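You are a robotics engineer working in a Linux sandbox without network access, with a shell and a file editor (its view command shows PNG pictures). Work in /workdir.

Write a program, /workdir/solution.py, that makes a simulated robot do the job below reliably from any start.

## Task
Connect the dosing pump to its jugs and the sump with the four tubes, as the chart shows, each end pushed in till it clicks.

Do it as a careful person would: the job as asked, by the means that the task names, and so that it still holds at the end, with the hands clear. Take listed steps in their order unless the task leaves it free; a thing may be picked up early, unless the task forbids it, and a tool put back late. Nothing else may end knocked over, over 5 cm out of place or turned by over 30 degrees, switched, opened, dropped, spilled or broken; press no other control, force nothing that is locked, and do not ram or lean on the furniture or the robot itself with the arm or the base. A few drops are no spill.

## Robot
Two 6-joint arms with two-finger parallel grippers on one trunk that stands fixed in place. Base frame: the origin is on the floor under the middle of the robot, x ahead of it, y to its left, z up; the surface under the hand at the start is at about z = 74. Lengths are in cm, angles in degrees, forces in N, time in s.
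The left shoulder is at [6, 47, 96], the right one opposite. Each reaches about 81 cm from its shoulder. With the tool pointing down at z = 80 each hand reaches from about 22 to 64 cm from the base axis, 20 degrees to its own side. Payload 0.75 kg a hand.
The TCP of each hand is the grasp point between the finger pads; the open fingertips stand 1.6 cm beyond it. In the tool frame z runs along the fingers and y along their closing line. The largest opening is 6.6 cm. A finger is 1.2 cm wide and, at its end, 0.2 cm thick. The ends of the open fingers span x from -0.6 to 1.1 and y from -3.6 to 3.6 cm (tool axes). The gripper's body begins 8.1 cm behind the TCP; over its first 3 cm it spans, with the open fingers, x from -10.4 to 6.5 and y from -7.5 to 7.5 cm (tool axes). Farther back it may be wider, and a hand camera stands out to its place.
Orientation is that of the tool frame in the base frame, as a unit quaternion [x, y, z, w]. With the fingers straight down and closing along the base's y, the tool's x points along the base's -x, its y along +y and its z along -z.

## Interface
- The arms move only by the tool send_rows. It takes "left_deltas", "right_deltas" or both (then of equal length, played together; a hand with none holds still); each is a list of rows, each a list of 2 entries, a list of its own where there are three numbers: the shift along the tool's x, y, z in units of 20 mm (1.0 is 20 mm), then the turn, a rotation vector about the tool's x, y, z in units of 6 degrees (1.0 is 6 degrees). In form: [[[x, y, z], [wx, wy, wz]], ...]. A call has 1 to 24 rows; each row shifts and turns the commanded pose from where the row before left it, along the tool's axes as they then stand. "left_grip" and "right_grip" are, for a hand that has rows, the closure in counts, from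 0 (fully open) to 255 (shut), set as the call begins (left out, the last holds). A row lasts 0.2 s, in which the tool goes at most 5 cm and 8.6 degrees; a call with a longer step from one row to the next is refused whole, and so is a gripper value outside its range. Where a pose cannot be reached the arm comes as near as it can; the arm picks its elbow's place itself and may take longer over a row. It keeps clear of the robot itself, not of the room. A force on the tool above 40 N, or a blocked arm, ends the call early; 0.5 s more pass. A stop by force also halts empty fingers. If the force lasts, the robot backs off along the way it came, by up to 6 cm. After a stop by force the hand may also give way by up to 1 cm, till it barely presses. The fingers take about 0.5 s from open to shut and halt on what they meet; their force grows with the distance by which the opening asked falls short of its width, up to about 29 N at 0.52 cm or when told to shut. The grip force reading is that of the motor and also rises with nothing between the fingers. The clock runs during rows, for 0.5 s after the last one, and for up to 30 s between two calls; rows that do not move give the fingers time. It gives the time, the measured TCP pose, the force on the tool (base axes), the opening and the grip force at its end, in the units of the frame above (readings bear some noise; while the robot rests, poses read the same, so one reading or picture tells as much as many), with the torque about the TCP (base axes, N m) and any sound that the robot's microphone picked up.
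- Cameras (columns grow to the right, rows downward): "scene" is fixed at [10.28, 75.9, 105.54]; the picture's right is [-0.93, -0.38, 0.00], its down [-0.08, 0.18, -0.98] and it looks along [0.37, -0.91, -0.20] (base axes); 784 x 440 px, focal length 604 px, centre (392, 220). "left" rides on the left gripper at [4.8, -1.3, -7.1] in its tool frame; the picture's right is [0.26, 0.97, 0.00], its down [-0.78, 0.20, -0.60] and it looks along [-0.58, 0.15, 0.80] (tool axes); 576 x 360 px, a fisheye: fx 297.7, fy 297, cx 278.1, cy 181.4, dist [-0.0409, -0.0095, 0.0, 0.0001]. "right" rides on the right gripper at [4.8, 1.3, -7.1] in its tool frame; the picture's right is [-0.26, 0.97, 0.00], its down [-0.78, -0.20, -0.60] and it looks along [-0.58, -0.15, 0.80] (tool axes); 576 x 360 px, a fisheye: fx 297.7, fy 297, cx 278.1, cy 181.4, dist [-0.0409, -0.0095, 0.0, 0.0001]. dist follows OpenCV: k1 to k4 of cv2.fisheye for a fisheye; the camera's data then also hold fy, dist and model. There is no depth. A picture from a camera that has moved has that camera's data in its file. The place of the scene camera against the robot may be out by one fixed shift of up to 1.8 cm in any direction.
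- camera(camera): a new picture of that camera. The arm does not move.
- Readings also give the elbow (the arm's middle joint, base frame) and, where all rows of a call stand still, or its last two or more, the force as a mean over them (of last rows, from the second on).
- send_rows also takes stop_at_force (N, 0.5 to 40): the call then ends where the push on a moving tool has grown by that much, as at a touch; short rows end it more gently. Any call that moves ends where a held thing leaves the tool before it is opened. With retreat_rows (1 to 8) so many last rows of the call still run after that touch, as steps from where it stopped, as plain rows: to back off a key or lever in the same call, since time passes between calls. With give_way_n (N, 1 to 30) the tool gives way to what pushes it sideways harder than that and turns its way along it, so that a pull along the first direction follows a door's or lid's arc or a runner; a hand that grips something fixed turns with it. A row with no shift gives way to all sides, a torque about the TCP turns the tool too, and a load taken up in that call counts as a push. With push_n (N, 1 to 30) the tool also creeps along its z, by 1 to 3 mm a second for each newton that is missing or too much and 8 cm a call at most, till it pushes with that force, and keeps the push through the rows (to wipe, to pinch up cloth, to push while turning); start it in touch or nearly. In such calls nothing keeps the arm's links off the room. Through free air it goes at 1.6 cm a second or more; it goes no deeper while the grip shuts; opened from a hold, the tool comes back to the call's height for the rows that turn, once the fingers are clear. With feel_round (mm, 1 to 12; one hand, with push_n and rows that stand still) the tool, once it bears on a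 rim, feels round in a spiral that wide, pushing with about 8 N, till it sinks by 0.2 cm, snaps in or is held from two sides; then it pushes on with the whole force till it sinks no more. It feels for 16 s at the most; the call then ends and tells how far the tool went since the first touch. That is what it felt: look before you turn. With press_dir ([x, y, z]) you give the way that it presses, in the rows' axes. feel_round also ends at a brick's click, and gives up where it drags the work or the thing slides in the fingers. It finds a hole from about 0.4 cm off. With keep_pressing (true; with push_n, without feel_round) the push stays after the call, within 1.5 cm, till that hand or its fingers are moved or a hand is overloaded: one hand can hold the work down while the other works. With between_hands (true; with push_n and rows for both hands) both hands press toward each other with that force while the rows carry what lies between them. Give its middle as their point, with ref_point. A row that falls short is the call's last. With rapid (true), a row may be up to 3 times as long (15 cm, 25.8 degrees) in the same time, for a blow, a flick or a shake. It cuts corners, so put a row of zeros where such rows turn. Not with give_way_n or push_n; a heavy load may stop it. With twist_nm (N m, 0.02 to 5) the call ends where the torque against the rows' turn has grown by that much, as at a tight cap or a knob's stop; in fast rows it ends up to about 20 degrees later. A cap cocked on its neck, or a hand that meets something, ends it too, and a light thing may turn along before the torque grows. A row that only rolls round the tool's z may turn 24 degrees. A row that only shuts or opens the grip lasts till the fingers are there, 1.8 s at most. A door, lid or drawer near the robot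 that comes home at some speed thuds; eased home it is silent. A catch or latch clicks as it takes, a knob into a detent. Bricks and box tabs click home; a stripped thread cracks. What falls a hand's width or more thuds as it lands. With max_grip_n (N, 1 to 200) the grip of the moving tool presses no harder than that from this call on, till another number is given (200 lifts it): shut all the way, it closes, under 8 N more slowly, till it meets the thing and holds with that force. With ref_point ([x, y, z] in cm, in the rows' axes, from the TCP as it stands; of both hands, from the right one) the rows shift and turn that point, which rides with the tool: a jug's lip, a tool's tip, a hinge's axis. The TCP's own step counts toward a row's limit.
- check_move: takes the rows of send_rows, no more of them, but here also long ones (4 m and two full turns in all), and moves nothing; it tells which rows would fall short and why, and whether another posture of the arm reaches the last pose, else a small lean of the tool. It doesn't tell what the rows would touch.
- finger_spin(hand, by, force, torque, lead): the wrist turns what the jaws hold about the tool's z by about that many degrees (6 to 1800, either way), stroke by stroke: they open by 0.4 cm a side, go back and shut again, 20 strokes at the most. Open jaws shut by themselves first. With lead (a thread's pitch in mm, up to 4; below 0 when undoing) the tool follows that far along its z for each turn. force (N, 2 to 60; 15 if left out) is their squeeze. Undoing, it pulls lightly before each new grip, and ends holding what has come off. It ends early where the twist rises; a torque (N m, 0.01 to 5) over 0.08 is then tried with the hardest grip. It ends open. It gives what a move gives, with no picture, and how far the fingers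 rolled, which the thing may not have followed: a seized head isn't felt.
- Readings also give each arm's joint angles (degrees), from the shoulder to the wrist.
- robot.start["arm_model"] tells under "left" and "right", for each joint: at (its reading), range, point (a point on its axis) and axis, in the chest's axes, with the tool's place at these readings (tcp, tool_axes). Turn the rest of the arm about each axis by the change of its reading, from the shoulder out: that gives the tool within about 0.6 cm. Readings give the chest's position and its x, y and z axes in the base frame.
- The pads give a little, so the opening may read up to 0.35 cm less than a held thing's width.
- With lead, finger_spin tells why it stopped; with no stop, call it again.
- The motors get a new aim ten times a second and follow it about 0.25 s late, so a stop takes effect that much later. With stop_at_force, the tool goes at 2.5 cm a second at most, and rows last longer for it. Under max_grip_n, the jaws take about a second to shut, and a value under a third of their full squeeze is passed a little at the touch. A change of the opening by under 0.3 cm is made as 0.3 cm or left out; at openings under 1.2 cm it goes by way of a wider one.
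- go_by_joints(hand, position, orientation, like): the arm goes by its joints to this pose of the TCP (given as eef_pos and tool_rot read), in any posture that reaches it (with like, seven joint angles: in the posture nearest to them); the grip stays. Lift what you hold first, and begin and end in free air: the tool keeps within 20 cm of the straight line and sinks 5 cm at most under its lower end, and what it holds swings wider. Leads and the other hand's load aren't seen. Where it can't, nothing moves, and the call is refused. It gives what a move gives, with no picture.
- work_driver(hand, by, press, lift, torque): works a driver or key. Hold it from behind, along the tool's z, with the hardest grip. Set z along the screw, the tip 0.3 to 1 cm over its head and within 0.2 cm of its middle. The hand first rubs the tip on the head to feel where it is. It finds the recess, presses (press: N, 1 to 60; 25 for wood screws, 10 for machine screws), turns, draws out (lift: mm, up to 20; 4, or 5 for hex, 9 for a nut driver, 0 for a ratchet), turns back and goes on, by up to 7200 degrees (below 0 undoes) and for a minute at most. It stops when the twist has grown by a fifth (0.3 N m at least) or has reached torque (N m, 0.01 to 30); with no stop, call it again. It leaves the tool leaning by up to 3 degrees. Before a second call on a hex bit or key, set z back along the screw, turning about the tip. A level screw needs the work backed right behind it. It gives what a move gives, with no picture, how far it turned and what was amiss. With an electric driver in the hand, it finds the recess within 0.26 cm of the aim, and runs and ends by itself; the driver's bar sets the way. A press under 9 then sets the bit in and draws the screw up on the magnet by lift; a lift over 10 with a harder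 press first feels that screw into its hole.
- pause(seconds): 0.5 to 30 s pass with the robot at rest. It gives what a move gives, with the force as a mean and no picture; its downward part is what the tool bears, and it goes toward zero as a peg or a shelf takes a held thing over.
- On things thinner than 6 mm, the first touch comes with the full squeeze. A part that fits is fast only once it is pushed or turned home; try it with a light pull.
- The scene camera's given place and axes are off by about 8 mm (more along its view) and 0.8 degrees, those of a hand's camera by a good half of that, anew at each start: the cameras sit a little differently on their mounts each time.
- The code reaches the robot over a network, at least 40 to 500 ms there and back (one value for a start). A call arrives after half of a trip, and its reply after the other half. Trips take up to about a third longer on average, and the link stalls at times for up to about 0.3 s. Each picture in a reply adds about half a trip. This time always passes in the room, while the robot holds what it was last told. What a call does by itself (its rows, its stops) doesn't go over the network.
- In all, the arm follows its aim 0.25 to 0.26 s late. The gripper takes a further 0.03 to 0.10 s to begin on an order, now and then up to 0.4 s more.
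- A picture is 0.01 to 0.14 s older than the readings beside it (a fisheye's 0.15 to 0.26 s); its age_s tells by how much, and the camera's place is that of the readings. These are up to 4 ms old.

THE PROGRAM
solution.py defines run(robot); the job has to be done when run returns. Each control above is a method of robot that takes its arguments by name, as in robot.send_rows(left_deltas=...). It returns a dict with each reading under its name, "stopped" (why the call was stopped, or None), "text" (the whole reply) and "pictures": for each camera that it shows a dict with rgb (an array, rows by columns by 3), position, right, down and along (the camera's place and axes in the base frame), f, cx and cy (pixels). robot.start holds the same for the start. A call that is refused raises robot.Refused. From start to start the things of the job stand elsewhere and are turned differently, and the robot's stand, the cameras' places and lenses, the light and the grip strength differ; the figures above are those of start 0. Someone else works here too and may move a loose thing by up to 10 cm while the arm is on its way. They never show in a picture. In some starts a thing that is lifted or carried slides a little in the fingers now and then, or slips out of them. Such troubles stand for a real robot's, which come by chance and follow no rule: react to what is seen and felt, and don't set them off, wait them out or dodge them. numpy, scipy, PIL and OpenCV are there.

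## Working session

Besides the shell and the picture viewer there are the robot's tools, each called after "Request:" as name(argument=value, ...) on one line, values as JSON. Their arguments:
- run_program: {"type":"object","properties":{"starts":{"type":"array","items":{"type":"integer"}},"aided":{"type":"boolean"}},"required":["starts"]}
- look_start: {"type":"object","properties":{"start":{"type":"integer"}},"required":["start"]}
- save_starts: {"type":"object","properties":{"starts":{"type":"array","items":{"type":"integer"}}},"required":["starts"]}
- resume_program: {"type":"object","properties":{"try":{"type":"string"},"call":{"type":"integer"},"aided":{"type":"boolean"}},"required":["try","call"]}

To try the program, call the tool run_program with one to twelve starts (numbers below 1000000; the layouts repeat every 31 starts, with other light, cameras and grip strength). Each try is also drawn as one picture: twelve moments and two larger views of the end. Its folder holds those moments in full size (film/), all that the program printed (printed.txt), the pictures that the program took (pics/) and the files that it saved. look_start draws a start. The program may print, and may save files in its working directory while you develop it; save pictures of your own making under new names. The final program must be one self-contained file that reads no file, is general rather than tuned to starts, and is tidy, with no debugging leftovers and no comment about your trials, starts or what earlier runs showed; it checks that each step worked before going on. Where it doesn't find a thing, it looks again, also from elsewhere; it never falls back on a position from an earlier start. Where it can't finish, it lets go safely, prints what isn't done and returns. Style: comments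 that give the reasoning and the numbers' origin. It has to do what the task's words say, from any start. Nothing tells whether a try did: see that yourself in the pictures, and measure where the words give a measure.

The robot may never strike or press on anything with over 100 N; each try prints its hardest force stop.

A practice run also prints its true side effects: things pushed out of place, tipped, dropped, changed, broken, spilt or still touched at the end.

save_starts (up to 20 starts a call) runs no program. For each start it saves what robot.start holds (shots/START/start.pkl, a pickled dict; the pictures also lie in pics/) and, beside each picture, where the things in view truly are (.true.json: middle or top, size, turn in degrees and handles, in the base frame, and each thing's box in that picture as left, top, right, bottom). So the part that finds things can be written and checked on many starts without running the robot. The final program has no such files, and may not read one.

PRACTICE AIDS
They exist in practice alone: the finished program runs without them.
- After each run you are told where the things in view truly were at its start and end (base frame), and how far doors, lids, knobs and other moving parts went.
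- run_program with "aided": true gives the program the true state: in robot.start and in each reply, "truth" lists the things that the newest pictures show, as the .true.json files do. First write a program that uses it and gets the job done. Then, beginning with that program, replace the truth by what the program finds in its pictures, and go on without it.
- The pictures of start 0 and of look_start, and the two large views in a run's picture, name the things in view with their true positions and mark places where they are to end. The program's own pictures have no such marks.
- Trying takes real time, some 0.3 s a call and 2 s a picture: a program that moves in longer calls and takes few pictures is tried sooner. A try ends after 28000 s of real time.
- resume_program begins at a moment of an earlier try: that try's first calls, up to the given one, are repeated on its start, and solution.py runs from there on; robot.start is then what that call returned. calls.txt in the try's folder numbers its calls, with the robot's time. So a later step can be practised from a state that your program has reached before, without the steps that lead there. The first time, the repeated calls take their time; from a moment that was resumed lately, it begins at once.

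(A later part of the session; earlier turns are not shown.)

```bash
cd /workdir; cat src/p5_job.py | head -420
```

```text
from p4_room import *  # PART
from dbg import note  # DEBUG

# ---------------------------------------------------------------------------------------
# The job
# ---------------------------------------------------------------------------------------

# Where the left hand looks first; the right hand does the mirror image. Each is a target, the
# distance from it, and the hand's azimuth, tilt and roll: varied, so that every joint's error shows.
SURVEY = [((36, 12, 74), 36, 0, 0, 0), ((35, -8, 74), 33, -90, 20, -90), ((50, 2, 82), 30, -50, 20, -50),
          ((51, 22, 84), 27, 0, 0, 0), ((47, 32, 84), 27, -30, 10, 60), ((51, 20, 84), 23, -100, 35, 180),
          ((50, -6, 82), 27, -90, 48, 180), ((36, -6, 74), 29, -100, 38, 180), ((31, 14, 74), 30, -110, 30, 180),
          ((46, 30, 84), 25, -90, 25, 0), ((50, -2, 82), 28, -40, 30, 0)]
OPEN = 6.6
USUAL_LEAN = 40
# A 39 cm tube hangs clear of the table from this height, and is let down this far from its port.
HANG_HEIGHT, HANG_OUT = 111.0, 11.0
# With the second plug held this high, the tube's arch stays below the hand's second camera.
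CARRY_HEIGHT = 96.0
# With one plug in that port, the other stands this far off, propped on its pin and turned aside.
REST_DISTANCE, REST_DIP, REST_TURN = 15.5, np.radians(34), 50


class PlugGone(Trouble):
    """A plug is not seen where it should be."""


class PortGone(Trouble):
    """A port is not seen where it should be."""


class Job:
    def __init__(self, robot):
        self.robot, self.room = robot, Room()
        self.left, self.right = self.arms = [Arm(robot, hand) for hand in SIDE]
        self.cameras = {arm: Camera(arm) for arm in self.arms}
        self.parked = set()

    # ---- moving and looking ----

    def go(self, arm, goal, point=ORIGIN, **options):
        """A move through free air, on the lowest arch that keeps clear of everything."""
        outline = hand_outline(arm.side, max(arm.opening, options.get("grip", 0)))
        ends = min(2.5, *(self.room.clearance(arm, q, outline) for q in (arm.q, goal)))
        best = -np.inf, None
        for forth, lift in ((0, 0), (0, 4), (0, 8), (0, 13), (0, 20), (5, 8), (9, 14), (14, 22), (-6, 10)):
            path = arm.route(arm.q, goal, point, (forth, 0, lift))
            room_left = min(self.room.clearance(arm, q, outline) for q in path) - lift / 1000
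            if room_left > best[0] and min(map(joint_margin, path[:-1]), default=0) > -8:
                best = room_left, path
            if best[0] > ends - 0.3:
                break
        if best[0] < min(ends - 0.3, 0.5):
            raise Trouble(f"no clear way for the {arm.hand} arm")
        arm.travel(best[1], **options)

    def use(self, arm):
        """Only one arm is ever over the table; the other waits by its shoulder."""
        for other in self.arms:
            if other is not arm:
                self.park(other)
        self.parked.discard(arm)

    def park(self, arm):
        if arm not in self.parked:
            goal = arm.joints_for(np.array([22.0, 42 * arm.side, 106]), FINGERS_DOWN)
            try:
                self.go(arm, goal, grip=OPEN)
            except Trouble:
                self.rise(arm, 12)
                self.go(arm, arm.joints_for(np.array([36.0, 22 * arm.side, 106]), FINGERS_DOWN), grip=OPEN)
                self.go(arm, goal)
            self.parked.add(arm)

    def look(self, arm):
        return self.cameras[arm].look()

    def viewpoint(self, arm, target, distance, azimuth, tilt, roll):
        """Joint angles that put the target just beyond the fingertips in the picture."""
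        axes = rot_z(np.radians(azimuth)) @ rot_y(-np.radians(tilt)) @ FINGERS_DOWN @ rot_z(np.radians(roll))
        sight = axes @ unit(np.array([-0.42, 0.11 * arm.side, 0.9]))
        return arm.joints_for(target - sight * distance, axes, self.cameras[arm].mount()[0]), sight

    def look_at(self, arm, target, distance, earlier=()):
        """A steep, unobstructed view of a target, from a direction unlike the earlier views'."""
        self.use(arm)
        outline, options = hand_outline(arm.side, OPEN), []
        for azimuth in range(-150, 151, 30):
            for tilt in (0, 20, 40):
                for roll in (0, 90, 180, -90) if tilt else (0,):
                    q, sight = self.viewpoint(arm, target, distance, azimuth, tilt, roll)
                    if joint_margin(q) > 5 and sight[2] < -0.75:
                        apart = min((np.degrees(np.arccos(min(1, sight @ unit(target - view.centre))))
                                     for view in earlier), default=90)
                        # From behind, a plug that hangs from a port would be seen end-on.
                        options.append((0.3 * abs(q - arm.q).max() + 3 * (1 + sight[2]) + 3 * shortfall(apart, 35, 0)
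                                        + 2 * max(0, -sight[0]), q, sight))
        for _, q, sight in sorted(options, key=lambda option: option[0]):
            line = target - sight * np.arange(7, distance, 1.0)[:, None]
            if self.room.clearance(arm, q, outline) > 4 and self.room.distance(line) > 1.5:
                self.go(arm, q, grip=OPEN)
                return self.look(arm)
        raise Trouble(f"the {arm.hand} hand has no view of {np.round(target)}")

    def nearer_arm(self, point):
        return self.left if point[1] > 0 else self.right

    # ---- finding things ----

    def survey(self):
        """Calibrates both arms and finds the jugs, the pump, the sump and the plugs."""
        calibration = Calibration(self.arms)
        for arm in self.arms:
            self.use(arm)
            for target, distance, azimuth, tilt, roll in SURVEY:
                s = arm.side
                q, _ = self.viewpoint(arm, np.array(target) * [1, s, 1], distance, azimuth * s, tilt, roll * s)
                self.go(arm, q, grip=OPEN)
                calibration.add(self.look(arm))
            calibration.add_fingertips(arm)
        miss = calibration.finish()
        note("survey", miss, [(m.kind, len(m.sightings)) for m in calibration.marks])  # DEBUG
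        note("plugs", [(m.colour, m.centre, bearing(m.axis)) for m in calibration.marks if m.kind == "plug"])  # DEBUG
        if miss > 1.5:
            raise Trouble("the pictures do not agree with each other")
        self.room.plugs = [Plug(m.colour, m.centre, m.axis) for m in calibration.marks
                           if m.kind == "plug" and len(m.sightings) > 1]
        missing = [thing for thing in self.room.things if not thing.locate(calibration.marks)]
        # The things stand in a row from left to right, which says where to look for one.
        for thing, y in zip(self.room.things, (26, 13, -5, -27)):
            if thing in missing:
                self.find_thing(thing, np.array([50.0, y, thing.top]))
        x, y, _ = self.room.pump.position
        self.room.walls.append((x + 13, x + 40, y - 25, y + 25, 101))

    def find_thing(self, thing, around):
        """Looks for a thing from several sides, at a place first and then round about it."""
        calibration, views = Calibration(self.arms, freedom=0.02), []
        for shift in ((0, 0), (0, 0), (0, 9), (0, -9), (7, 0), (-7, 0), (0, 9), (0, -9)):
            target = around + [*shift, 0]
            try:
                views.append(self.look_at(self.nearer_arm(around), target, 28, views[-2:]))
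            except Trouble:
                continue
            calibration.add(views[-1])
            calibration.finish()
            if thing.locate(calibration.marks):
                return
        raise Trouble(f"the {thing.name} is not to be found")

    def find_new(self, colour, expected, count):
        """So many free plugs, the nearest to a place, that belong to none of the tubes still waiting.
        The other tube of a colour lies the opposite way round, even if it has been pushed."""
        views, best, arm = [], [], self.nearer_arm(expected)
        seated = [port.centre for thing in self.room.things for port in thing.ports if port.taken]
        nearby = [expected[:2] + shift for shift in ((0, 0), (0, 0), (0, 0), (0, 8), (0, -8), (7, 0), (-5, 0))]
        elsewhere = sorted(([x, y] for x in (29, 41, 55) for y in range(-39, 40, 13)),
                           key=lambda place: np.linalg.norm(place - expected[:2]))
        for place in nearby + elsewhere:
            target = np.r_[place, self.room.floor(np.r_[place, 0]) + 1]
            if abs(target[1]) > 12:
                arm = self.nearer_arm(target)
            try:
                views.append(self.look_at(arm, target, 27, views[-2:]))
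            except Trouble:
                continue
            plugs = [p for p in see_plugs(views[-6:], colour, target)
                     if all(np.linalg.norm(p.centre - centre) > 2.5 for centre in seated)
                     and not any(old.colour == colour and np.linalg.norm(p.centre - old.centre) < 12
                                 and p.axis @ old.axis > 0.7 for old in self.room.plugs)]
            note("new?", [(p.centre, p.axis, p.score) for p in plugs])  # DEBUG
            best = max(plugs, best, key=len)
            if len(best) >= (count if len(views) < 5 else 1):
                return sorted(best, key=lambda p: np.linalg.norm(p.centre - expected))[:count]
        raise Trouble(f"the {colour} plug is not to be found")

    # ---- taking a plug and laying it down ----

    def pick(self, arm, plug, lean, roll, opening):
        """Takes a plug and lifts it a little. Returns how it lies in the fingers."""
        self.use(arm)
        known, views = plug, []
        spread = (1, 1, 0.1, 15, 2) if abs(plug.axis[2]) < 0.1 else (1, 1, 0.5, 15, 15)
        for height in (11, 5):
            axes = pick_axes(plug, lean, roll)
            goal = arm.joints_for(plug.at(GRIP_ALONG) + pick_way(axes) * height, axes, GRIP_POINT)
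            if joint_margin(goal) < 0:
                continue
            self.go(arm, goal, GRIP_POINT, grip=OPEN if height > 6 else opening, rest=2)
            views.append(self.look(arm))
            guesses = [plug]
            if len(views) == 1:
                guesses += find_plugs(views[0], plug.colour, [np.degrees(plug.dip)],
                                      plug.centre[2] - rest_height(plug.dip), (plug.centre, 1.8), 0.25)[:2]
            plug = max((fit_plug(views, guess, UP, spread, (6, 4, 3, 2, 1.5, 1.5)) for guess in guesses),
                       key=lambda fit: fit.score - 0.15 * np.linalg.norm(fit.centre - known.centre))
            note("pick view", plug.centre - known.centre, plug.axis, plug.score, plug=plug)  # DEBUG
            if plug.score < 0.45 or plug.axis @ known.axis < 0.9 or np.linalg.norm(plug.centre - known.centre) > 1.4:
                raise PlugGone("the plug does not lie as it did")
        axes, place = pick_axes(plug, lean, roll), plug.at(GRIP_ALONG)
        points = place + (hand_outline(arm.side, opening) - GRIP_POINT) @ axes.T
        way = pick_way(axes)
        lift = above_floor(points, self.room.floor(plug.centre), way)
        if self.room.distance(points + lift, table=False, loose=False) < 0.1:
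            raise Trouble("the plug lies nearer to something than it seemed")
        place = place + lift
        arm.move(place + way * 2.5, axes, GRIP_POINT)
        for height, near_enough in ((1.3, 0.4), (0.5, 0.3), (0, 0.08)):
            # Friction alone can leave the hand half a centimetre off, but not twice running.
            for _ in range(2):
                arm.nudge(place + way * height, GRIP_POINT, free=height > 0)
                miss = np.linalg.norm(arm.pose(GRIP_POINT)[0] - place - way * height)
                if miss < near_enough:
                    break
            note("down", height, _, miss)  # DEBUG
            if miss > 0.55:
                raise Trouble("the hand met something on its way down")
        position, now = arm.pose()
        held = plug.moved(-now.T @ position, now.T)
        arm.set_grip(0)
        # The pads close on the plug's sides, which centres it and squares it between them.
        held = Plug(plug.colour, held.centre * [1, 0, 1], unit(held.axis * [1, 0, 1]))
        note("closed", arm.opening, held.centre, held.axis)  # DEBUG
        arm.move(place + way * 4, axes, GRIP_POINT)
        return Hold(arm, held, self.look(arm))

    def let_go(self, arm):
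        """Opens just enough to clear the plug and draws the fingers back along their length."""
        arm.relax()
        arm.set_grip(2.6)
        position, axes = arm.pose()
        for way in (-axes[:, 2] * 3, -axes[:, 2] * 9):
            goal = arm.joints_for(position + way, axes)
            if joint_margin(goal) > 0:
                arm.travel(arm.route(arm.q, goal, ORIGIN), step=1.5)

    def rise(self, arm, height):
        """Goes straight up, as far toward that height as the arm reaches."""
        position, axes = arm.pose()
        for part in (1, 0.6, 0.3):
            goal = arm.joints_for(position + UP * height * part, axes)
            if joint_margin(goal) > 0 and abs(goal - arm.q).max() < 1:
                arm.travel(arm.route(arm.q, goal, ORIGIN), step=2.5)
                return

    def lay_down(self, arm, held, port, lead, mate=None):
        """Lays the held plug on the table, in the open, where the usual grasp can take it to a
        port, and not across its mate if that still lies beside it."""
        now = held.moved(*arm.pose())
        lean = np.degrees(np.arcsin(held.axis[2]))
        spots = []
        for x in range(26, 44, 2):
            for y in np.arange(-12, 13, 3) + np.clip(now.centre[1], -26, 26):
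                for swing in (0, 15, -15, *range(30, 331, 30)):
                    laid = Plug(held.colour, np.array([x, y, TABLE + BODY_RADIUS]), heading(bearing(now.axis) + swing))
                    cost = np.linalg.norm((laid.centre - now.centre)[:2]) / 15 - laid.axis @ now.axis
                    if lead.anchor is not None:
                        span = (laid.centre - lead.anchor) * [1, 1, 0]
                        cost += shortfall(-np.linalg.norm(span), -18, -25) - 2 * laid.axis @ unit(span)
                    if mate is not None:
                        cost += shortfall(lead.curl * side_offset(laid, mate), 4, 2)
                    spots.append((cost, laid))
        options = []
        for cost, laid in sorted(spots, key=lambda spot: spot[0])[:250]:
            cost += 2 * shortfall(self.room.distance(np.array([laid.at(-1), laid.at(2)]), table=False), 4, 1.5)
            if cost == np.inf or any(cost > option[0] for option in options):
                continue
            puts = pick_options(self.room, arm, laid, [np.clip(lean, -15, 42)])
            if puts:
                ways = self.ways_to_connect(laid, port, lead, [USUAL_LEAN])
                options.append((cost + puts[0][0] + (ways[0][0] if ways else 9), laid, puts[0][1:3]))
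        if not options:
            raise Trouble("there is no room to lay the plug down")
        _, laid, grasp = min(options, key=lambda option: option[0])
        note("lay down", laid.centre, laid.axis, grasp)  # DEBUG
        axes = pick_axes(laid, *grasp)
        self.go(arm, arm.joints_for(laid.centre + UP * 3, axes, held.centre), held.centre, step=2)
        arm.move(laid.centre + UP * 0.5, axes, held.centre, step=1)
        self.let_go(arm)
        return laid.centre

    # ---- putting a plug into a port ----

    def rest_place(self, first, second, curl):
        """Where a tube's free end should come to lie once the other is in the first port: in
        the open, where some arm can take it and bring it to the second port."""
        options = []
        for angle in range(-20, 41, 10):
            centre = first.centre + heading(180 + first.side * angle) * REST_DISTANCE
            centre[2] = TABLE + rest_height(REST_DIP)
            axis = heading(180 + first.side * angle + curl * REST_TURN) * np.cos(REST_DIP) - UP * np.sin(REST_DIP)
            ways = self.ways_to_connect(Plug(first.colour, centre, axis), second, Lead(first.centre), [USUAL_LEAN])
            # The table ends at about x = 21, and the plug first touches down 6 cm farther out.
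            crowding = ((max(0, 10 - self.room.distance(centre[None] + UP, table=False, loose=False)) / 3) ** 2
                        + (max(0, 5 - self.room.tube_distance(centre[None])) / 5) ** 2
                        + (max(0, 31 - centre[0]) / 2) ** 2)
            options.append((min(ways[0][0] if ways else 3, 3) + crowding + ((angle - 10) / 20) ** 2, tuple(centre)))
        return np.array(min(options)[1])

    def ways_to_connect(self, plug, port, lead, leans):
        """Ways to take a plug to a port as (cost, arm, (lean, roll, opening)), best first."""
        ways = []
        for arm in self.arms:
            for lean in leans:
                picks = pick_options(self.room, arm, plug, [lean])
                puts = picks and insert_options(self.room, arm, ideal_hold(plug.colour, lean), port, lead)
                if puts:
                    ways.append((picks[0][0] + puts[0][0] + ((lean - USUAL_LEAN) / 12) ** 2, arm, picks[0][1:]))
        return sorted(ways, key=lambda way: way[0])

    def lay_out_mate(self, arm, hold, port, azimuth, rest):
        """Lifts the whole tube by the held plug and sets its free end down at its place of rest.
        A tube arches to the side that its plug's tail last leaned to, and the arch then follows
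        any turn of the upright plug. So the hand does all its turning first, high up in the
        open, and comes down with the tail leaning toward that place."""
        away = unit((rest - port.centre) * [1, 1, 0])
        over = np.r_[(port.centre + away * HANG_OUT)[:2], HANG_HEIGHT]
        clear = np.array([31.0, arm.side * max(arm.side * over[1], 10), HANG_HEIGHT])
        hinge = np.cross(unit((clear - SHOULDER[arm.hand]) * [1, 1, 0]), UP)
        # Each stage lists its orientations by preference; the first within reach is taken.
        stages = [(clear, [turn(hinge * tilt) @ rot_z(np.radians(tail)) @ FINGERS_DOWN for tilt in (0, 0.2, 0.4, 0.6)], 1)
                  for tail in (bearing(-arm.pose()[1] @ hold.plug.axis), azimuth)]
        leaning = [turn(np.cross(UP, away) * lean) @ upright_axes(hold.plug, azimuth) for lean in (0.9, 0.7, 0.5, 0.3)]
        stages += [(clear, leaning, 3), (over, leaning, 6), (port.centre + away * 5 + UP * 8, leaning, 1)]
        self.rise(arm, 12)
        for place, orientations, pause in stages:
            for axes in orientations:
                goal = arm.joints_for(place, axes, GRIP_POINT)
                if joint_margin(goal) > 3 and (place is clear or abs(goal - arm.q).max() < 2):
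                    self.go(arm, goal, GRIP_POINT, step=2, rest=pause)
                    note("hang", place, bearing(away), [a is axes for a in orientations].index(True), np.degrees(arm.q))  # DEBUG
                    break

    def carry_over(self, arm, hold, port, azimuth):
        """Brings a tube's second plug over its port. The hand's second camera stands out along the
        tube; carried low, it could dive under the tube's arch and drag the jug along by it."""
        self.rise(arm, CARRY_HEIGHT - arm.pose(GRIP_POINT)[0][2])
        for height in (CARRY_HEIGHT, CARRY_HEIGHT - 3):
            place = np.r_[(port.centre - heading(azimuth) * 3)[:2], height]
            goal = arm.joints_for(place, upright_axes(hold.plug, azimuth), GRIP_POINT)
            if joint_margin(goal) > 0:
                return self.go(arm, goal, GRIP_POINT, step=2.5)

    def see_port(self, view, port, centre, search):
        """The port's ring in a close view, which measures it from the same place as the pin."""
        on_jug = port.thing.kind == "jug"
        if search:
            seen = [view.on_plane(view.project(c), port.thing.top)
                    for *look, c in find_rings(view, centre[:2] - 4, centre[:2] + 4) if look == [port.colour, on_jug]]
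            centre = next((c for c in seen if np.linalg.norm(c - centre) < 1.5), centre)
        centre, share = fit_ring([view], port.colour, on_jug, centre, (0.3, 0.3, 0.15), (6, 4, 2, 2, 1.5))
        note("ring", centre - port.centre, share)  # DEBUG
        if share < 0.4:
            raise PortGone(f"the {port.name} is not where it was")
        return centre

    def approach(self, arm, hold, port, azimuths):
        """Brings the pin close over the ring, from another side if a tube hides it. The camera
        sees the ring only from behind or from very near, just beyond the pin."""
        for azimuth in azimuths:
            ahead, centre = heading(azimuth), port.centre
            note("insert", port.name, arm.hand, azimuth)  # DEBUG
            try:
                self.go(arm, arm.joints_for(centre + UP * 5.5 - ahead * 3, upright_axes(hold.plug, azimuth), hold.tip),
                        hold.tip, step=2.5)
                for back, height in ((3, 3.5), (0, 1.8)):
                    arm.move(centre + UP * height - ahead * back, upright_axes(hold.plug, azimuth), hold.tip,
                             step=1.5, rest=2)
                    view = self.look(arm)
                    hold.update(view)
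                    centre = self.see_port(view, port, centre, back > 0)
                return azimuth, centre
            except PortGone:
                if azimuth == azimuths[-1]:
                    raise
                self.rise(arm, 3)

    def insert(self, arm, hold, port, azimuths):
        """Sets the pin into the hole by sight and presses the plug home."""
        azimuth, centre = self.approach(arm, hold, port, azimuths)
        ahead, arm.heard = heading(azimuth), ""
        # The pin finds the hole from about 0.15 cm off. The pictures tell least along the line
        # of sight, so further attempts vary that first.
        for forth, aside in ((0, 0), (-0.2, 0), (0.2, 0), (-0.38, 0), (0, 0.2), (0, -0.2), (0.38, 0)):
            if (arm.pose()[1] @ hold.plug.axis)[2] > -np.cos(np.radians(2)):
                arm.move(centre + UP * 1.8, upright_axes(hold.plug, azimuth), hold.tip, step=1)
            for height in (1.2, 0.8):
                arm.nudge(centre + UP * height, hold.tip, rest=2)
            view = self.look(arm)
            hold.update(view)
            centre = self.see_port(view, port, centre, False)
            target = centre + ahead * forth + np.cross(UP, ahead) * aside
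            for height in (0.5, 0.25, 0.1, -0.05):
                arm.nudge(target + UP * height, hold.tip, free=height > 0.2)
            note("at", forth, aside, arm.pose(hold.tip)[0] - centre, arm.pose()[1] @ hold.plug.axis)  # DEBUG
            # Under 7 N a pin sinks 0.3 to 0.5 cm into its hole; on the rim it stays where it is.
            if self.press(arm, hold.tip, port, target, (3, 5, 7)) > 0.22:
                # From here on the pin grips hard enough to lift a jug, so it is never drawn out.
                port.taken = True
                self.press(arm, hold.tip, port, target, (10, 13, 16, 19, 22, 25))
                if "snap" not in arm.heard:
                    self.push_on_shoulder(arm, hold.plug, port, target, azimuth)
                port.clicked = "snap" in arm.heard
                return
            arm.relax()
            arm.nudge(centre + UP * 0.6, hold.tip, free=False)
        raise Trouble(f"the plug does not go into the {port.name}")

    def press(self, arm, tip, port, centre, forces):
        """Presses with each force in turn, till the click or till the pin seems to be deeper
        than it can go. Returns how deep it is."""
        axes = arm.pose()[1]
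        for force in forces:
            push = -UP * force
            if port.thing.kind == "pump":
                # The pump's ports stand 1.5 cm out over its foot and 8 cm above it. Its weight
                # holds it against some 15 N; the rest of the push leans backward by that ratio.
                push = push + rot_z(port.thing.yaw)[:, 0] * max(0, force - 15) * 1.5 / 8
            # A straight plug clicks by about 19 N. One that stands 5 degrees askew jams, so from
            # there on it is also rocked about its pin, the one way it can swing in the fingers.
```

```bash
cd /workdir; sed -n 420,580p src/p5_job.py
```

```text
            # there on it is also rocked about its pin, the one way it can swing in the fingers.
            for rock in (0,) if force < 19 else (0, -4, 4):
                arm.press(np.r_[centre[:2], arm.pose(tip)[0][2] - 0.15], axes @ rot_y(np.radians(rock)), tip, push)
                depth = centre[2] - arm.pose(tip)[0][2]
                note("press", force, arm.pose(tip)[0] - centre, arm.force, arm.heard)  # DEBUG
                if "snap" in arm.heard or depth > SEATED_DEPTH + 0.3:
                    return depth
        return depth

    def push_on_shoulder(self, arm, held, port, centre, azimuth):
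        """For a plug that slides in the fingers before it clicks. They take it anew by its thin
        tail and bear on the body's shoulder below."""
        # The fingers' lowest corner lies 0.95 cm below the grip point and has to pass the tail.
        tip = GRIP_POINT + held.axis * (0.95 - SHOULDER_AT + PIN_TIP) + np.cross([0, 1, 0], held.axis) * 0.3
        depth = 0.35
        for _ in range(4):
            note("shoulder", depth)  # DEBUG
            arm.relax()
            arm.set_grip(2.4)
            arm.move(centre + UP * 0.5, upright_axes(held, azimuth), tip, step=0.8)
            for _ in range(2):
                arm.nudge(centre - UP * depth, tip, rest=2)
            arm.set_grip(0)
            note("tail", arm.opening)  # DEBUG
            if arm.opening < TAIL_RADIUS / 2:
                port.taken = False
                raise Trouble(f"the plug does not stand in the {port.name}")
            if abs(arm.opening - 2 * TAIL_RADIUS) > 0.3:
                # They have closed on the tube above the tail, or on the body below it.
                depth += 0.3 * np.sign(2 * TAIL_RADIUS - arm.opening)
                continue
            self.press(arm, tip, port, centre, (6, 12, 16, 19, 23, 27, 30))
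            if "snap" in arm.heard:
                return

    # ---- one tube ----

    def choose(self, plugs, port, anchor, second):
        """The best arm, plug, grasp and lead for a port, and whether that grasp will do for putting
        the plug in. One that lies too near something is taken more steeply and laid in the open."""
        ways, waiting = [], self.room.plugs
        for plug, mate in zip(plugs, plugs[::-1]):
            lead, odd = Lead(anchor), 0
            if second:
                curl = np.sign(side_offset(plug, mate))
                # The arm on the port's own side, reaching inward, needs the curl of the other sign.
                lead, odd = Lead(self.rest_place(port, second, curl), curl), curl == port.side
            self.room.plugs = waiting + plugs
            ways += [(1.5 * odd + cost, arm, plug, grasp, lead, True)
                     for cost, arm, grasp in self.ways_to_connect(plug, port, lead, (USUAL_LEAN, 33, 47))]
            ways += [(3 * odd + 4 + cost + ((lean - 20) / 40) ** 2, arm, plug, (lean, *grasp), lead, False)
                     for arm in self.arms
                     for cost, lean, *grasp in pick_options(self.room, arm, plug, (40, 30, 20, 10, 0, -10))]
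            self.room.plugs = waiting
        if not ways:
            raise Trouble(f"the {port.colour} plug lies where it cannot be taken")
        note("way", port.name, *[(w[0], w[1].hand, w[2].centre, w[2].axis, w[3], w[5], w[4].curl) for w in [min(ways, key=lambda w: w[0])]])  # DEBUG
        return min(ways, key=lambda way: way[0])[1:]

    def recover(self, arm, hold, port, lead):
        """Empties the hand after a mishap. Returns where the plug is likely to be."""
        arm.relax()
        if hold is not None and HELD_WIDTH / 2 < arm.opening < 2:
            self.rise(arm, 5)
            return self.lay_down(arm, hold.plug, port, lead)
        place = arm.pose(GRIP_POINT)[0]
        if arm.opening < 2:
            if place[2] < TABLE + 8:
                arm.move(place - UP * max(0, place[2] - TABLE - 2.5), arm.pose()[1], GRIP_POINT, step=1)
            self.let_go(arm)
        self.rise(arm, 8)
        return place

    def attach(self, port, plugs, around, anchor=None, second=None):
        """Gets one of a tube's free plugs into a port; if none is known, they are sought around
        a place. The tube's other end is either in a port already (the anchor) or still has to
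        go to the second port. Returns where that end is."""
        self.room.failed = []
        for _ in range(8):
            count = 2 if second else 1
            if len(plugs) != count:
                plugs = self.find_new(port.colour, plugs[0].centre if plugs else around, count)
            try:
                arm, plug, grasp, lead, direct = self.choose(plugs, port, anchor, second)
            except Trouble as trouble:
                print(f"{port.name}: {trouble}")
                plugs, around = [], plugs[0].centre
                continue
            mate, plugs, hold = next((p for p in plugs if p is not plug), None), [], None
            try:
                hold = self.pick(arm, plug, *grasp)
                options = insert_options(self.room, arm, hold.plug, port, lead) if direct else []
                if not options:
                    around = self.lay_down(arm, hold.plug, port, lead, mate)
                    continue
                azimuths = [options[0][1]] + [a for _, a in options if abs(a - options[0][1]) >= 30][:1]
                if second:
                    self.lay_out_mate(arm, hold, port, azimuths[0], lead.toward)
                else:
                    self.carry_over(arm, hold, port, azimuths[0])
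                self.insert(arm, hold, port, azimuths)
            except Trouble as trouble:
                print(f"{port.name}: {trouble}")
                if hold is None and not isinstance(trouble, PlugGone):
                    self.room.failed.append((arm, *grasp[:2]))
                if not port.taken:
                    around = self.recover(arm, hold, port, lead)
                    if isinstance(trouble, PortGone):
                        self.find_thing(port.thing, port.centre)
                    continue
            self.let_go(arm)
            return lead.toward
        raise Trouble(f"no plug could be put into the {port.name}")

    def connect(self, first, second, plugs):
        self.room.plugs = [p for p in self.room.plugs if p not in plugs]
        rest = self.attach(first, plugs, second.centre - [15, 0, 0], second=second)
        self.attach(second, [], rest, anchor=first.centre)

    def free_hands(self):
        for arm in self.arms:
            try:
                if arm.opening < 2:
                    self.let_go(arm)
                self.park(arm)
            except Trouble as trouble:
                print(f"The {arm.hand} hand stays where it is: {trouble}")

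    def plan(self):
        """The tubes to fit as (first port, second port, plugs). Two tubes lie on each side, their
        plugs pointing inward. A hand comes to a jug or the sump from its own side, so the inner
        port is served first: a tube standing in the outer one would be in its way."""
        room = self.room
        a_in, a_out, b_in, b_out = room.pump.ports
        lines = [(room.buffer.ports[0], b_in), (room.calcium.ports[0], a_in),
                 (room.sump.ports[0], a_out), (room.sump.ports[1], b_out)]
        return [(first, second, [p for p in room.plugs if p.colour == first.colour and p.axis[1] * first.side < 0])
                for first, second in lines]


def run(robot):
    job = Job(robot)
    try:
        job.survey()
        for first, second, plugs in job.plan():
            try:
                job.connect(first, second, plugs)
            except Trouble as trouble:
                print(f"Giving up the tube from the {first.name} to the {second.name}: {trouble}")
                job.free_hands()
    except Trouble as trouble:
        print(f"Giving up: {trouble}")
    job.free_hands()
    missing = [port.name for thing in job.room.things for port in thing.ports if not port.clicked]
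    print("No plug has clicked into: " + ", ".join(missing) if missing else "All eight plugs clicked home.")
```

```bash
cd /workdir; cat src/p4_room.py
```

```text
from p3_map import *  # PART
from dbg import note  # DEBUG

# ---------------------------------------------------------------------------------------
# The things on the table, and how near the hand comes to them
# ---------------------------------------------------------------------------------------


class Port:
    def __init__(self, thing, label, colour, offset):
        self.thing, self.colour, self.offset = thing, colour, np.array([*offset, 0.0])
        self.name = f"{thing.name} {label}".strip()
        # The jugs stand to the pump's left, the sump to its right.
        self.side = {"jug": 1, "pump": 0, "sump": -1}[thing.kind]
        self.taken = self.clicked = False

    @property
    def centre(self):
        return self.thing.position + rot_z(self.thing.yaw) @ self.offset


class Thing:
    """A jug, the pump or the sump. Its frame is level with its ports, x pointing to its back;
    boxes are (x from, x to, y from, y to, top) in that frame."""

    def __init__(self, name, kind, top, boxes, ports):
        self.name, self.kind, self.top, self.boxes = name, kind, top, boxes
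        self.ports = [Port(self, *port) for port in ports]
        self.position, self.yaw = None, 0.0

    def locate(self, marks):
        """Lays the pattern of the free ports over the rings found. True if it is there."""
        free = [port for port in self.ports if not port.taken]
        rings = [m for m in marks if m.kind == self.kind and len(m.sightings) > 1]
        pairs = [(port.offset, m.centre, len(m.sightings)) for port in free for m in rings if m.colour == port.colour]
        best = 0, None
        for offset, centre, _ in pairs:
            yaws = [np.radians(bearing(c - centre) - bearing(o - offset)) for o, c, _ in pairs if o is not offset]
            for yaw in [self.yaw] + [wrap(y) for y in yaws if abs(wrap(y)) < 1]:
                fits = [p for p in pairs if np.linalg.norm(rot_z(yaw) @ (p[0] - offset) + centre - p[1]) < 0.5]
                score = len(fits) + sum(p[2] for p in fits) / 1000
                if len(fits) >= min(len(free), 3) and score > best[0]:
                    best = score, fits
        if best[1] is None:
            return False
        offsets, centres = (np.array([fit[i] for fit in best[1]]) for i in (0, 1))
        if len(offsets) > 1:
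            a, b = offsets - offsets.mean(0), centres - centres.mean(0)
            self.yaw = np.arctan2(np.cross(a, b)[:, 2].sum(), (a * b).sum())
        self.position = centres.mean(0) - rot_z(self.yaw) @ offsets.mean(0)
        if self.kind == "jug":
            self.turn_to_lid([view for m in rings if m.colour == free[0].colour for view, _ in m.sightings])
        return True

    def turn_to_lid(self, views):
        """One ring does not show how a jug is turned, but the sides of its coloured lid do."""
        port, yaws = self.ports[0], np.radians(np.arange(-40, 41, 2))
        centre = port.centre
        inside, outside = (np.array([[x, y * sign, 0] for x in np.arange(-5, 5.1, 0.5) for sign in (1, -1)])
                           - port.offset for y in (3.9, 4.6))
        contrast = [sum(sign * sample(view.coloured[port.colour], view.project(centre + side @ rot_z(yaw).T)).sum()
                        for view in views for sign, side in ((1, inside), (-1, outside))) for yaw in yaws]
        self.yaw = yaws[np.argmax(np.convolve(contrast, np.ones(3), "same"))]
        self.position = centre - rot_z(self.yaw) @ port.offset


def box_distance(points, box):
    outside = np.column_stack([np.maximum(box[0] - points[:, 0], points[:, 0] - box[1]),
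                               np.maximum(box[2] - points[:, 1], points[:, 1] - box[3]), points[:, 2] - box[4]])
    return np.linalg.norm(np.maximum(outside, 0), axis=1) + np.minimum(outside.max(1), 0)


def rod_distance(points, start, end):
    share = np.clip((points - start) @ (end - start) / np.sum((end - start) ** 2), 0, 1)
    return np.linalg.norm(points - start - share[:, None] * (end - start), axis=1)


def hand_outline(side, opening):
    """Points over the hand's surface in the tool frame: the tapered fingers, their rail, the
    fisheye camera, the second camera opposite it, and the round body up to the wrist."""
    points = []
    for z in (1.65, 1.1, 0.5, 0, -0.8, -1.7, -2.7, -3.8, -5, -6.3):
        low, high, thick = (np.interp(z, (-5, 0, 1.65), sizes)
                            for sizes in ((-3.1, -0.9, -0.1), (2.7, 1.1, 0.6), (2.7, 0.8, 0.2)))
        points += [(x, sign * (opening / 2 + y), z) for x in np.linspace(low, high, 3)
                   for y in (0, thick) for sign in (1, -1)]
    points += [(x, y, z) for x in (-3.5, -0.6, 2.3) for y in np.linspace(-7.5, 7.5, 9) for z in (-7.5, -10.5)]
    points += [(5.2 + x, y - 1.5 * side, z - 8.3) for x in (-1.3, 1.3) for y in (-1.3, 1.3) for z in (-1.3, 1.3)]
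    points += [(x, y, z) for x, z in ((-11.4, -11.4), (-10.4, -9.2), (-8, -10), (-6, -11), (-8, -13.7))
               for y in (-2.1, 0, 2.1)]
    points += [(4 * np.cos(a), 4 * np.sin(a), z) for a in np.arange(8) * np.pi / 4 for z in (-13, -17, -21, -24)]
    return np.array(points)


# The robot's trunk and its platform, as check_move outlines them.
ROBOT_BODY = [(-30, 12, -40, 40, 125), (-30, 16.5, -60, 60, 83.7)]


def body_distance(arm, q, outline):
    """The robot keeps a hand off its own body by the readings, not by where the hand truly is."""
    position, axes = forward(arm.hand, q)
    return min(box_distance(position + outline @ axes.T, box).min() for box in ROBOT_BODY)


class Room:
    def __init__(self):
        jug = [(-5.5, 5.5, -4.25, 4.25, 0.0), (0.5, 4.8, -2.0, 2.0, 1.3)]
        self.calcium = Thing("calcium jug", "jug", JUG_TOP, jug, [("", "red", (-3.0, 0))])
        self.buffer = Thing("buffer jug", "jug", JUG_TOP, jug, [("", "blue", (-3.0, 0))])
        self.pump = Thing("pump", "pump", PUMP_TOP, [(-5.2, 5.2, -9.5, 9.5, 0.1)],
                          [("A in", "red", (-3.6, 6.9)), ("A out", "red", (-3.6, 2.7)),
                           ("B in", "blue", (-3.6, -2.7)), ("B out", "blue", (-3.6, -6.9))])
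        self.sump = Thing("sump", "sump", SUMP_TOP, [(-6.1, 6.1, -10, 10, 0.05)],
                          [("A", "red", (-4.5, 5.2)), ("B", "blue", (-4.5, -1.2))])
        self.things = [self.calcium, self.buffer, self.pump, self.sump]
        # The chart is added once the pump, which it stands behind, is found.
        self.walls = list(ROBOT_BODY)
        self.plugs = []
        # Grasps (arm, lean, roll) that have failed on the plug now being fitted.
        self.failed = []

    def distance(self, points, skip=None, table=True, loose=True):
        """How far the nearest of these points is from everything but the plug to skip."""
        found = [box_distance(points, wall) for wall in self.walls]
        if table:
            found.append(points[:, 2] - TABLE)
        for thing in self.things:
            if thing.position is not None:
                local = (points - thing.position) @ rot_z(thing.yaw)
                found += [box_distance(local, box) for box in thing.boxes]
                # A seated plug stands 3.3 cm high, and its tube goes on upward for a while.
                found += [rod_distance(points, port.centre, port.centre + 6 * UP) - BODY_RADIUS
                          for port in thing.ports if port.taken and port is not skip]
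        return min(np.min(found), self.plug_distance(points, skip) if loose else np.inf)

    def floor(self, point):
        """The height of the surface under a point: the table, or a thing's top with some to spare."""
        return max([TABLE] + [thing.top + box[4] + 0.1 for thing in self.things if thing.position is not None
                              for box in thing.boxes
                              if box_distance((point - thing.position)[None] * [1, 1, 0] @ rot_z(thing.yaw), box) <= 0])

    def plug_distance(self, points, skip=None):
        return min((rod_distance(points, plug.at(-0.3), plug.at(1.3)).min() - BODY_RADIUS
                    for plug in self.plugs if plug is not skip), default=np.inf)

    def tube_distance(self, points):
        """A loose tube lies doubled up, running some 17 cm straight back from both its plugs."""
        return min((rod_distance(points, plug.at(-17), plug.at(PIN_TIP)).min() for plug in self.plugs), default=np.inf)

    def clearance(self, arm, q, outline):
        position, axes = arm.pose(ORIGIN, q)
        return min(self.distance(position + outline @ axes.T), body_distance(arm, q, outline))


# The fingers hold a plug by the middle of its body, near their tips, so that they stay off the
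# table when taking it and off the port when it is home.
GRIP_POINT = np.array([0.02, 0.0, 1.0])
GRIP_ALONG = 0.45
HELD_WIDTH, SEATED_DEPTH = 1.38, 0.9


def pick_axes(plug, lean, roll):
    downward = unit(-UP + plug.axis * plug.axis[2])
    return grasp_axes(plug.axis, turn(plug.axis * np.radians(roll)) @ downward, lean)


def pick_way(axes):
    """The steepest way up that keeps a plug midway between the fingers, clear of them and in sight."""
    return unit(UP - axes[:, 1] * axes[2, 1])


def above_floor(points, floor, way):
    """The shift along a way up that keeps these points just off the floor."""
    return way * max(0, floor + 0.08 - points[:, 2].min()) / way[2]


def side_offset(plug, mate):
    """How far the mate lies along the closing line of fingers that take the plug."""
    return (mate.centre - plug.centre) @ pick_axes(plug, 0, 0)[:, 1]


def ideal_hold(colour, lean):
    """The plug in the tool frame, if it is taken exactly as meant."""
    axis = np.array([np.cos(np.radians(lean)), 0, np.sin(np.radians(lean))])
    return Plug(colour, GRIP_POINT - GRIP_ALONG * axis, axis)


def upright_axes(held, azimuth):
    """Tool axes at which the held plug points straight down and the fingers to that azimuth."""
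    across, level = unit(UP - held.axis * held.axis[2]), heading(azimuth)
    return (np.column_stack([-UP, level, np.cross(-UP, level)])
            @ np.array([held.axis, across, np.cross(held.axis, across)]))


def shortfall(value, good, least):
    """A cost: 0 from a good value up, 1 at the least that will do, endless below."""
    return np.inf if value < least else max(0, (good - value) / (good - least)) ** 2


def cross_edges(view, plug):
    """The band's two edges and the tail's end, which show even in deep shadow: their pixels,
    their normals, and how far along those the picture has them (NaN where it has not)."""
    found = []
    for kind in (0, 1, 4):
        image, points, tangents, outward = plug_edges(view, plug)[kind]
        pixels, normals = view.project(points), view.normals(points, tangents, outward)[0]
        offset, steepness = find_edges(image, pixels, normals, 5)
        found.append(np.column_stack([pixels, normals, np.where(steepness > 1.5, offset, np.nan)]))
    found = np.vstack(found)
    return found[:, :2], found[:, 2:4], found[:, 4]


class Hold:
    """How a plug lies in the fingers, in the tool frame, kept up to date from the pictures."""

    def __init__(self, arm, expected, view):
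        self.arm, view = arm, view.in_tool_frame()
        self.check_grip()
        # It may slide along the pads and swing between them, but hardly toward either.
        fits = [fit_plug([view], expected, np.array([0, 1.0, 0]), (0.5, 0.4, 0.08, 10, 2), reaches)
                for reaches in ((5, 3, 2, 1.5, 1.5), (16, 12, 8, 5, 3, 2, 1.5, 1.5))]
        self.plug = self.first = plug = fits[1] if fits[1].score > fits[0].score + 0.05 else fits[0]
        self.edges = cross_edges(view, plug)[2]
        note("held", plug.centre, plug.axis, [f.score for f in fits], plug=plug.moved(*arm.pose()))  # DEBUG
        if plug.score < 0.4:
            raise Trouble("the plug lies askew in the fingers")

    @property
    def tip(self):
        return self.plug.at(PIN_TIP)

    def check_grip(self):
        if abs(self.arm.opening - HELD_WIDTH) > 0.3:
            raise Trouble("the plug is not in the fingers")

    def shifted(self, swing, slide):
        plug = Plug(self.first.colour, self.first.at(slide) - GRIP_POINT, self.first.axis)
        return plug.moved(GRIP_POINT, rot_y(swing))

    def update(self, view):
        """The first fit, against the plain table, is better than any in the shadow over a port.
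        So only the edges' shifts since then are used. The hanging tube often swings the plug by
        some 5 degrees, which shifts the band alone; a slide shifts the tail's end as well."""
        self.check_grip()
        view, results = view.in_tool_frame(), []
        for slide in (0, 0.14, -0.14, 0.28, -0.28, 0.42, -0.42):
            pixels, normals, offsets = cross_edges(view, self.shifted(0, slide))
            misses = np.nan_to_num(offsets - self.edges, nan=99)
            rows = np.column_stack([((cross_edges(view, self.shifted(*step))[0] - pixels) * normals).sum(1) * 100
                                    for step in np.eye(2) / 100 + [0, slide]])
            spread = (0.15, 0.3) if slide or 1.3 < abs(np.median(misses[-4:])) < 9 else (0.08, 0.015)
            change = robust_step(rows, misses, np.ones(len(rows)), np.diag(1 / np.array(spread)), np.zeros(2), 1.0)
            results.append((np.mean(abs(misses - rows @ change) < 1), tuple(change + [0, slide])))
            if results[-1][0] > 0.65:
                break
        share, change = max(results)
        note("hold change", np.degrees(change[0]), change[1], share)  # DEBUG
        if share < 0.4:
            raise Trouble("the plug has slipped in the fingers")
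        self.plug = self.shifted(*change)


def pick_options(room, arm, plug, leans):
    """Ways to take a plug as (cost, lean, roll, opening), best first."""
    options, floor = [], room.floor(plug.centre)
    for lean in leans:
        for roll in (0, 10, -10, 17, -17, 24, -24, 35, -35):
            axes, place = pick_axes(plug, lean, roll), plug.at(GRIP_ALONG)
            way = pick_way(axes)
            q, above = (arm.joints_for(place + way * h, axes, GRIP_POINT) for h in (0, 8))
            reach = shortfall(min(joint_margin(q), joint_margin(above)), 15, 2)
            if reach == np.inf or abs(q - above).max() > 1:
                continue
            for opening in (3.2, 2.4, 2.0):
                outline = hand_outline(arm.side, opening)
                points = place + (outline - GRIP_POINT) @ axes.T
                # Fingertips that would meet the table can take the plug a little higher instead.
                low = 2 * shortfall(points[:, 2].min() - floor, 0.15, -0.33)
                rest = shortfall(points[outline[:, 2] < -4, 2].min() - floor, 1.5, 0.6)
                points = points + above_floor(points, floor, way)
                # Another loose plug may be brushed aside by a fingertip, if there is no better way.
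                swept = np.vstack([points + way * h for h in (0, 1, 4, 8)])
                fingers = np.tile(outline[:, 2] > -4, 4)
                gap = min(room.distance(swept[~fingers], table=False, loose=False), body_distance(arm, q, outline) - 0.4)
                near = shortfall(room.distance(swept[fingers], table=False, loose=False), 1.0, 0.15) + shortfall(gap, 1.8, 0.7)
                # After a failed grasp, take another one, and one with more room round the hand.
                caution = 1.5 * room.failed.count((arm, lean, roll)) + len(room.failed) * max(0, 3.5 - gap)
                cost = (reach + low + rest + 2 * near + 6 * shortfall(room.plug_distance(swept, plug), 0.6, -0.4)
                        + (roll / 30) ** 2 + 0.5 * (3.2 - opening) ** 2 + caution)
                if cost < np.inf:
                    options.append((cost, lean, roll, opening))
    return sorted(options)


class Lead:
    """How a plug's tube has to run once the plug is in. With the other end in a port already it
    runs to that anchor. Otherwise it should come down at a place of rest, and it curls to the
    side of the fingers (+1 or -1) on which it lay: a tube keeps its bend."""

    def __init__(self, toward, curl=0):
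        self.toward, self.curl = toward, curl
        self.anchor = None if curl else toward

    def cost(self, port, azimuth):
        """The tube should neither pass back over the hand nor curl away from where it has to go."""
        way = unit((self.toward - port.centre) * [1, 1, 0])
        cost = 2 * max(0, 0.5 - heading(azimuth) @ way) ** 2
        if self.curl:
            cost += 5 * max(0, 0.7 - heading(azimuth + 90 * self.curl) @ way)
        return cost


def insert_options(room, arm, held, port, lead):
    """Ways to put a held plug into a port as (cost, azimuth), best first."""
    options, tip = [], held.at(PIN_TIP)
    outline = hand_outline(arm.side, 2.6)
    fingers = outline[:, 2] > -3
    for azimuth in range(-130, 131, 10):
        axes = upright_axes(held, azimuth)
        place = port.centre - UP * SEATED_DEPTH
        q, above = (arm.joints_for(place + UP * h, axes, tip) for h in (0, 7))
        reach = shortfall(min(joint_margin(q), joint_margin(above)), 20, 3)
        if reach == np.inf or abs(q - above).max() > 1:
            continue
        points = place + (outline - tip) @ axes.T
        cost = (reach + lead.cost(port, azimuth) + shortfall(room.distance(points[fingers], skip=port), 0.5, 0.0)
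                + 2 * shortfall(room.distance(points[~fingers], skip=port), 2.0, 0.4))
        if cost < np.inf:
            options.append((cost, azimuth))
    return sorted(options)
```

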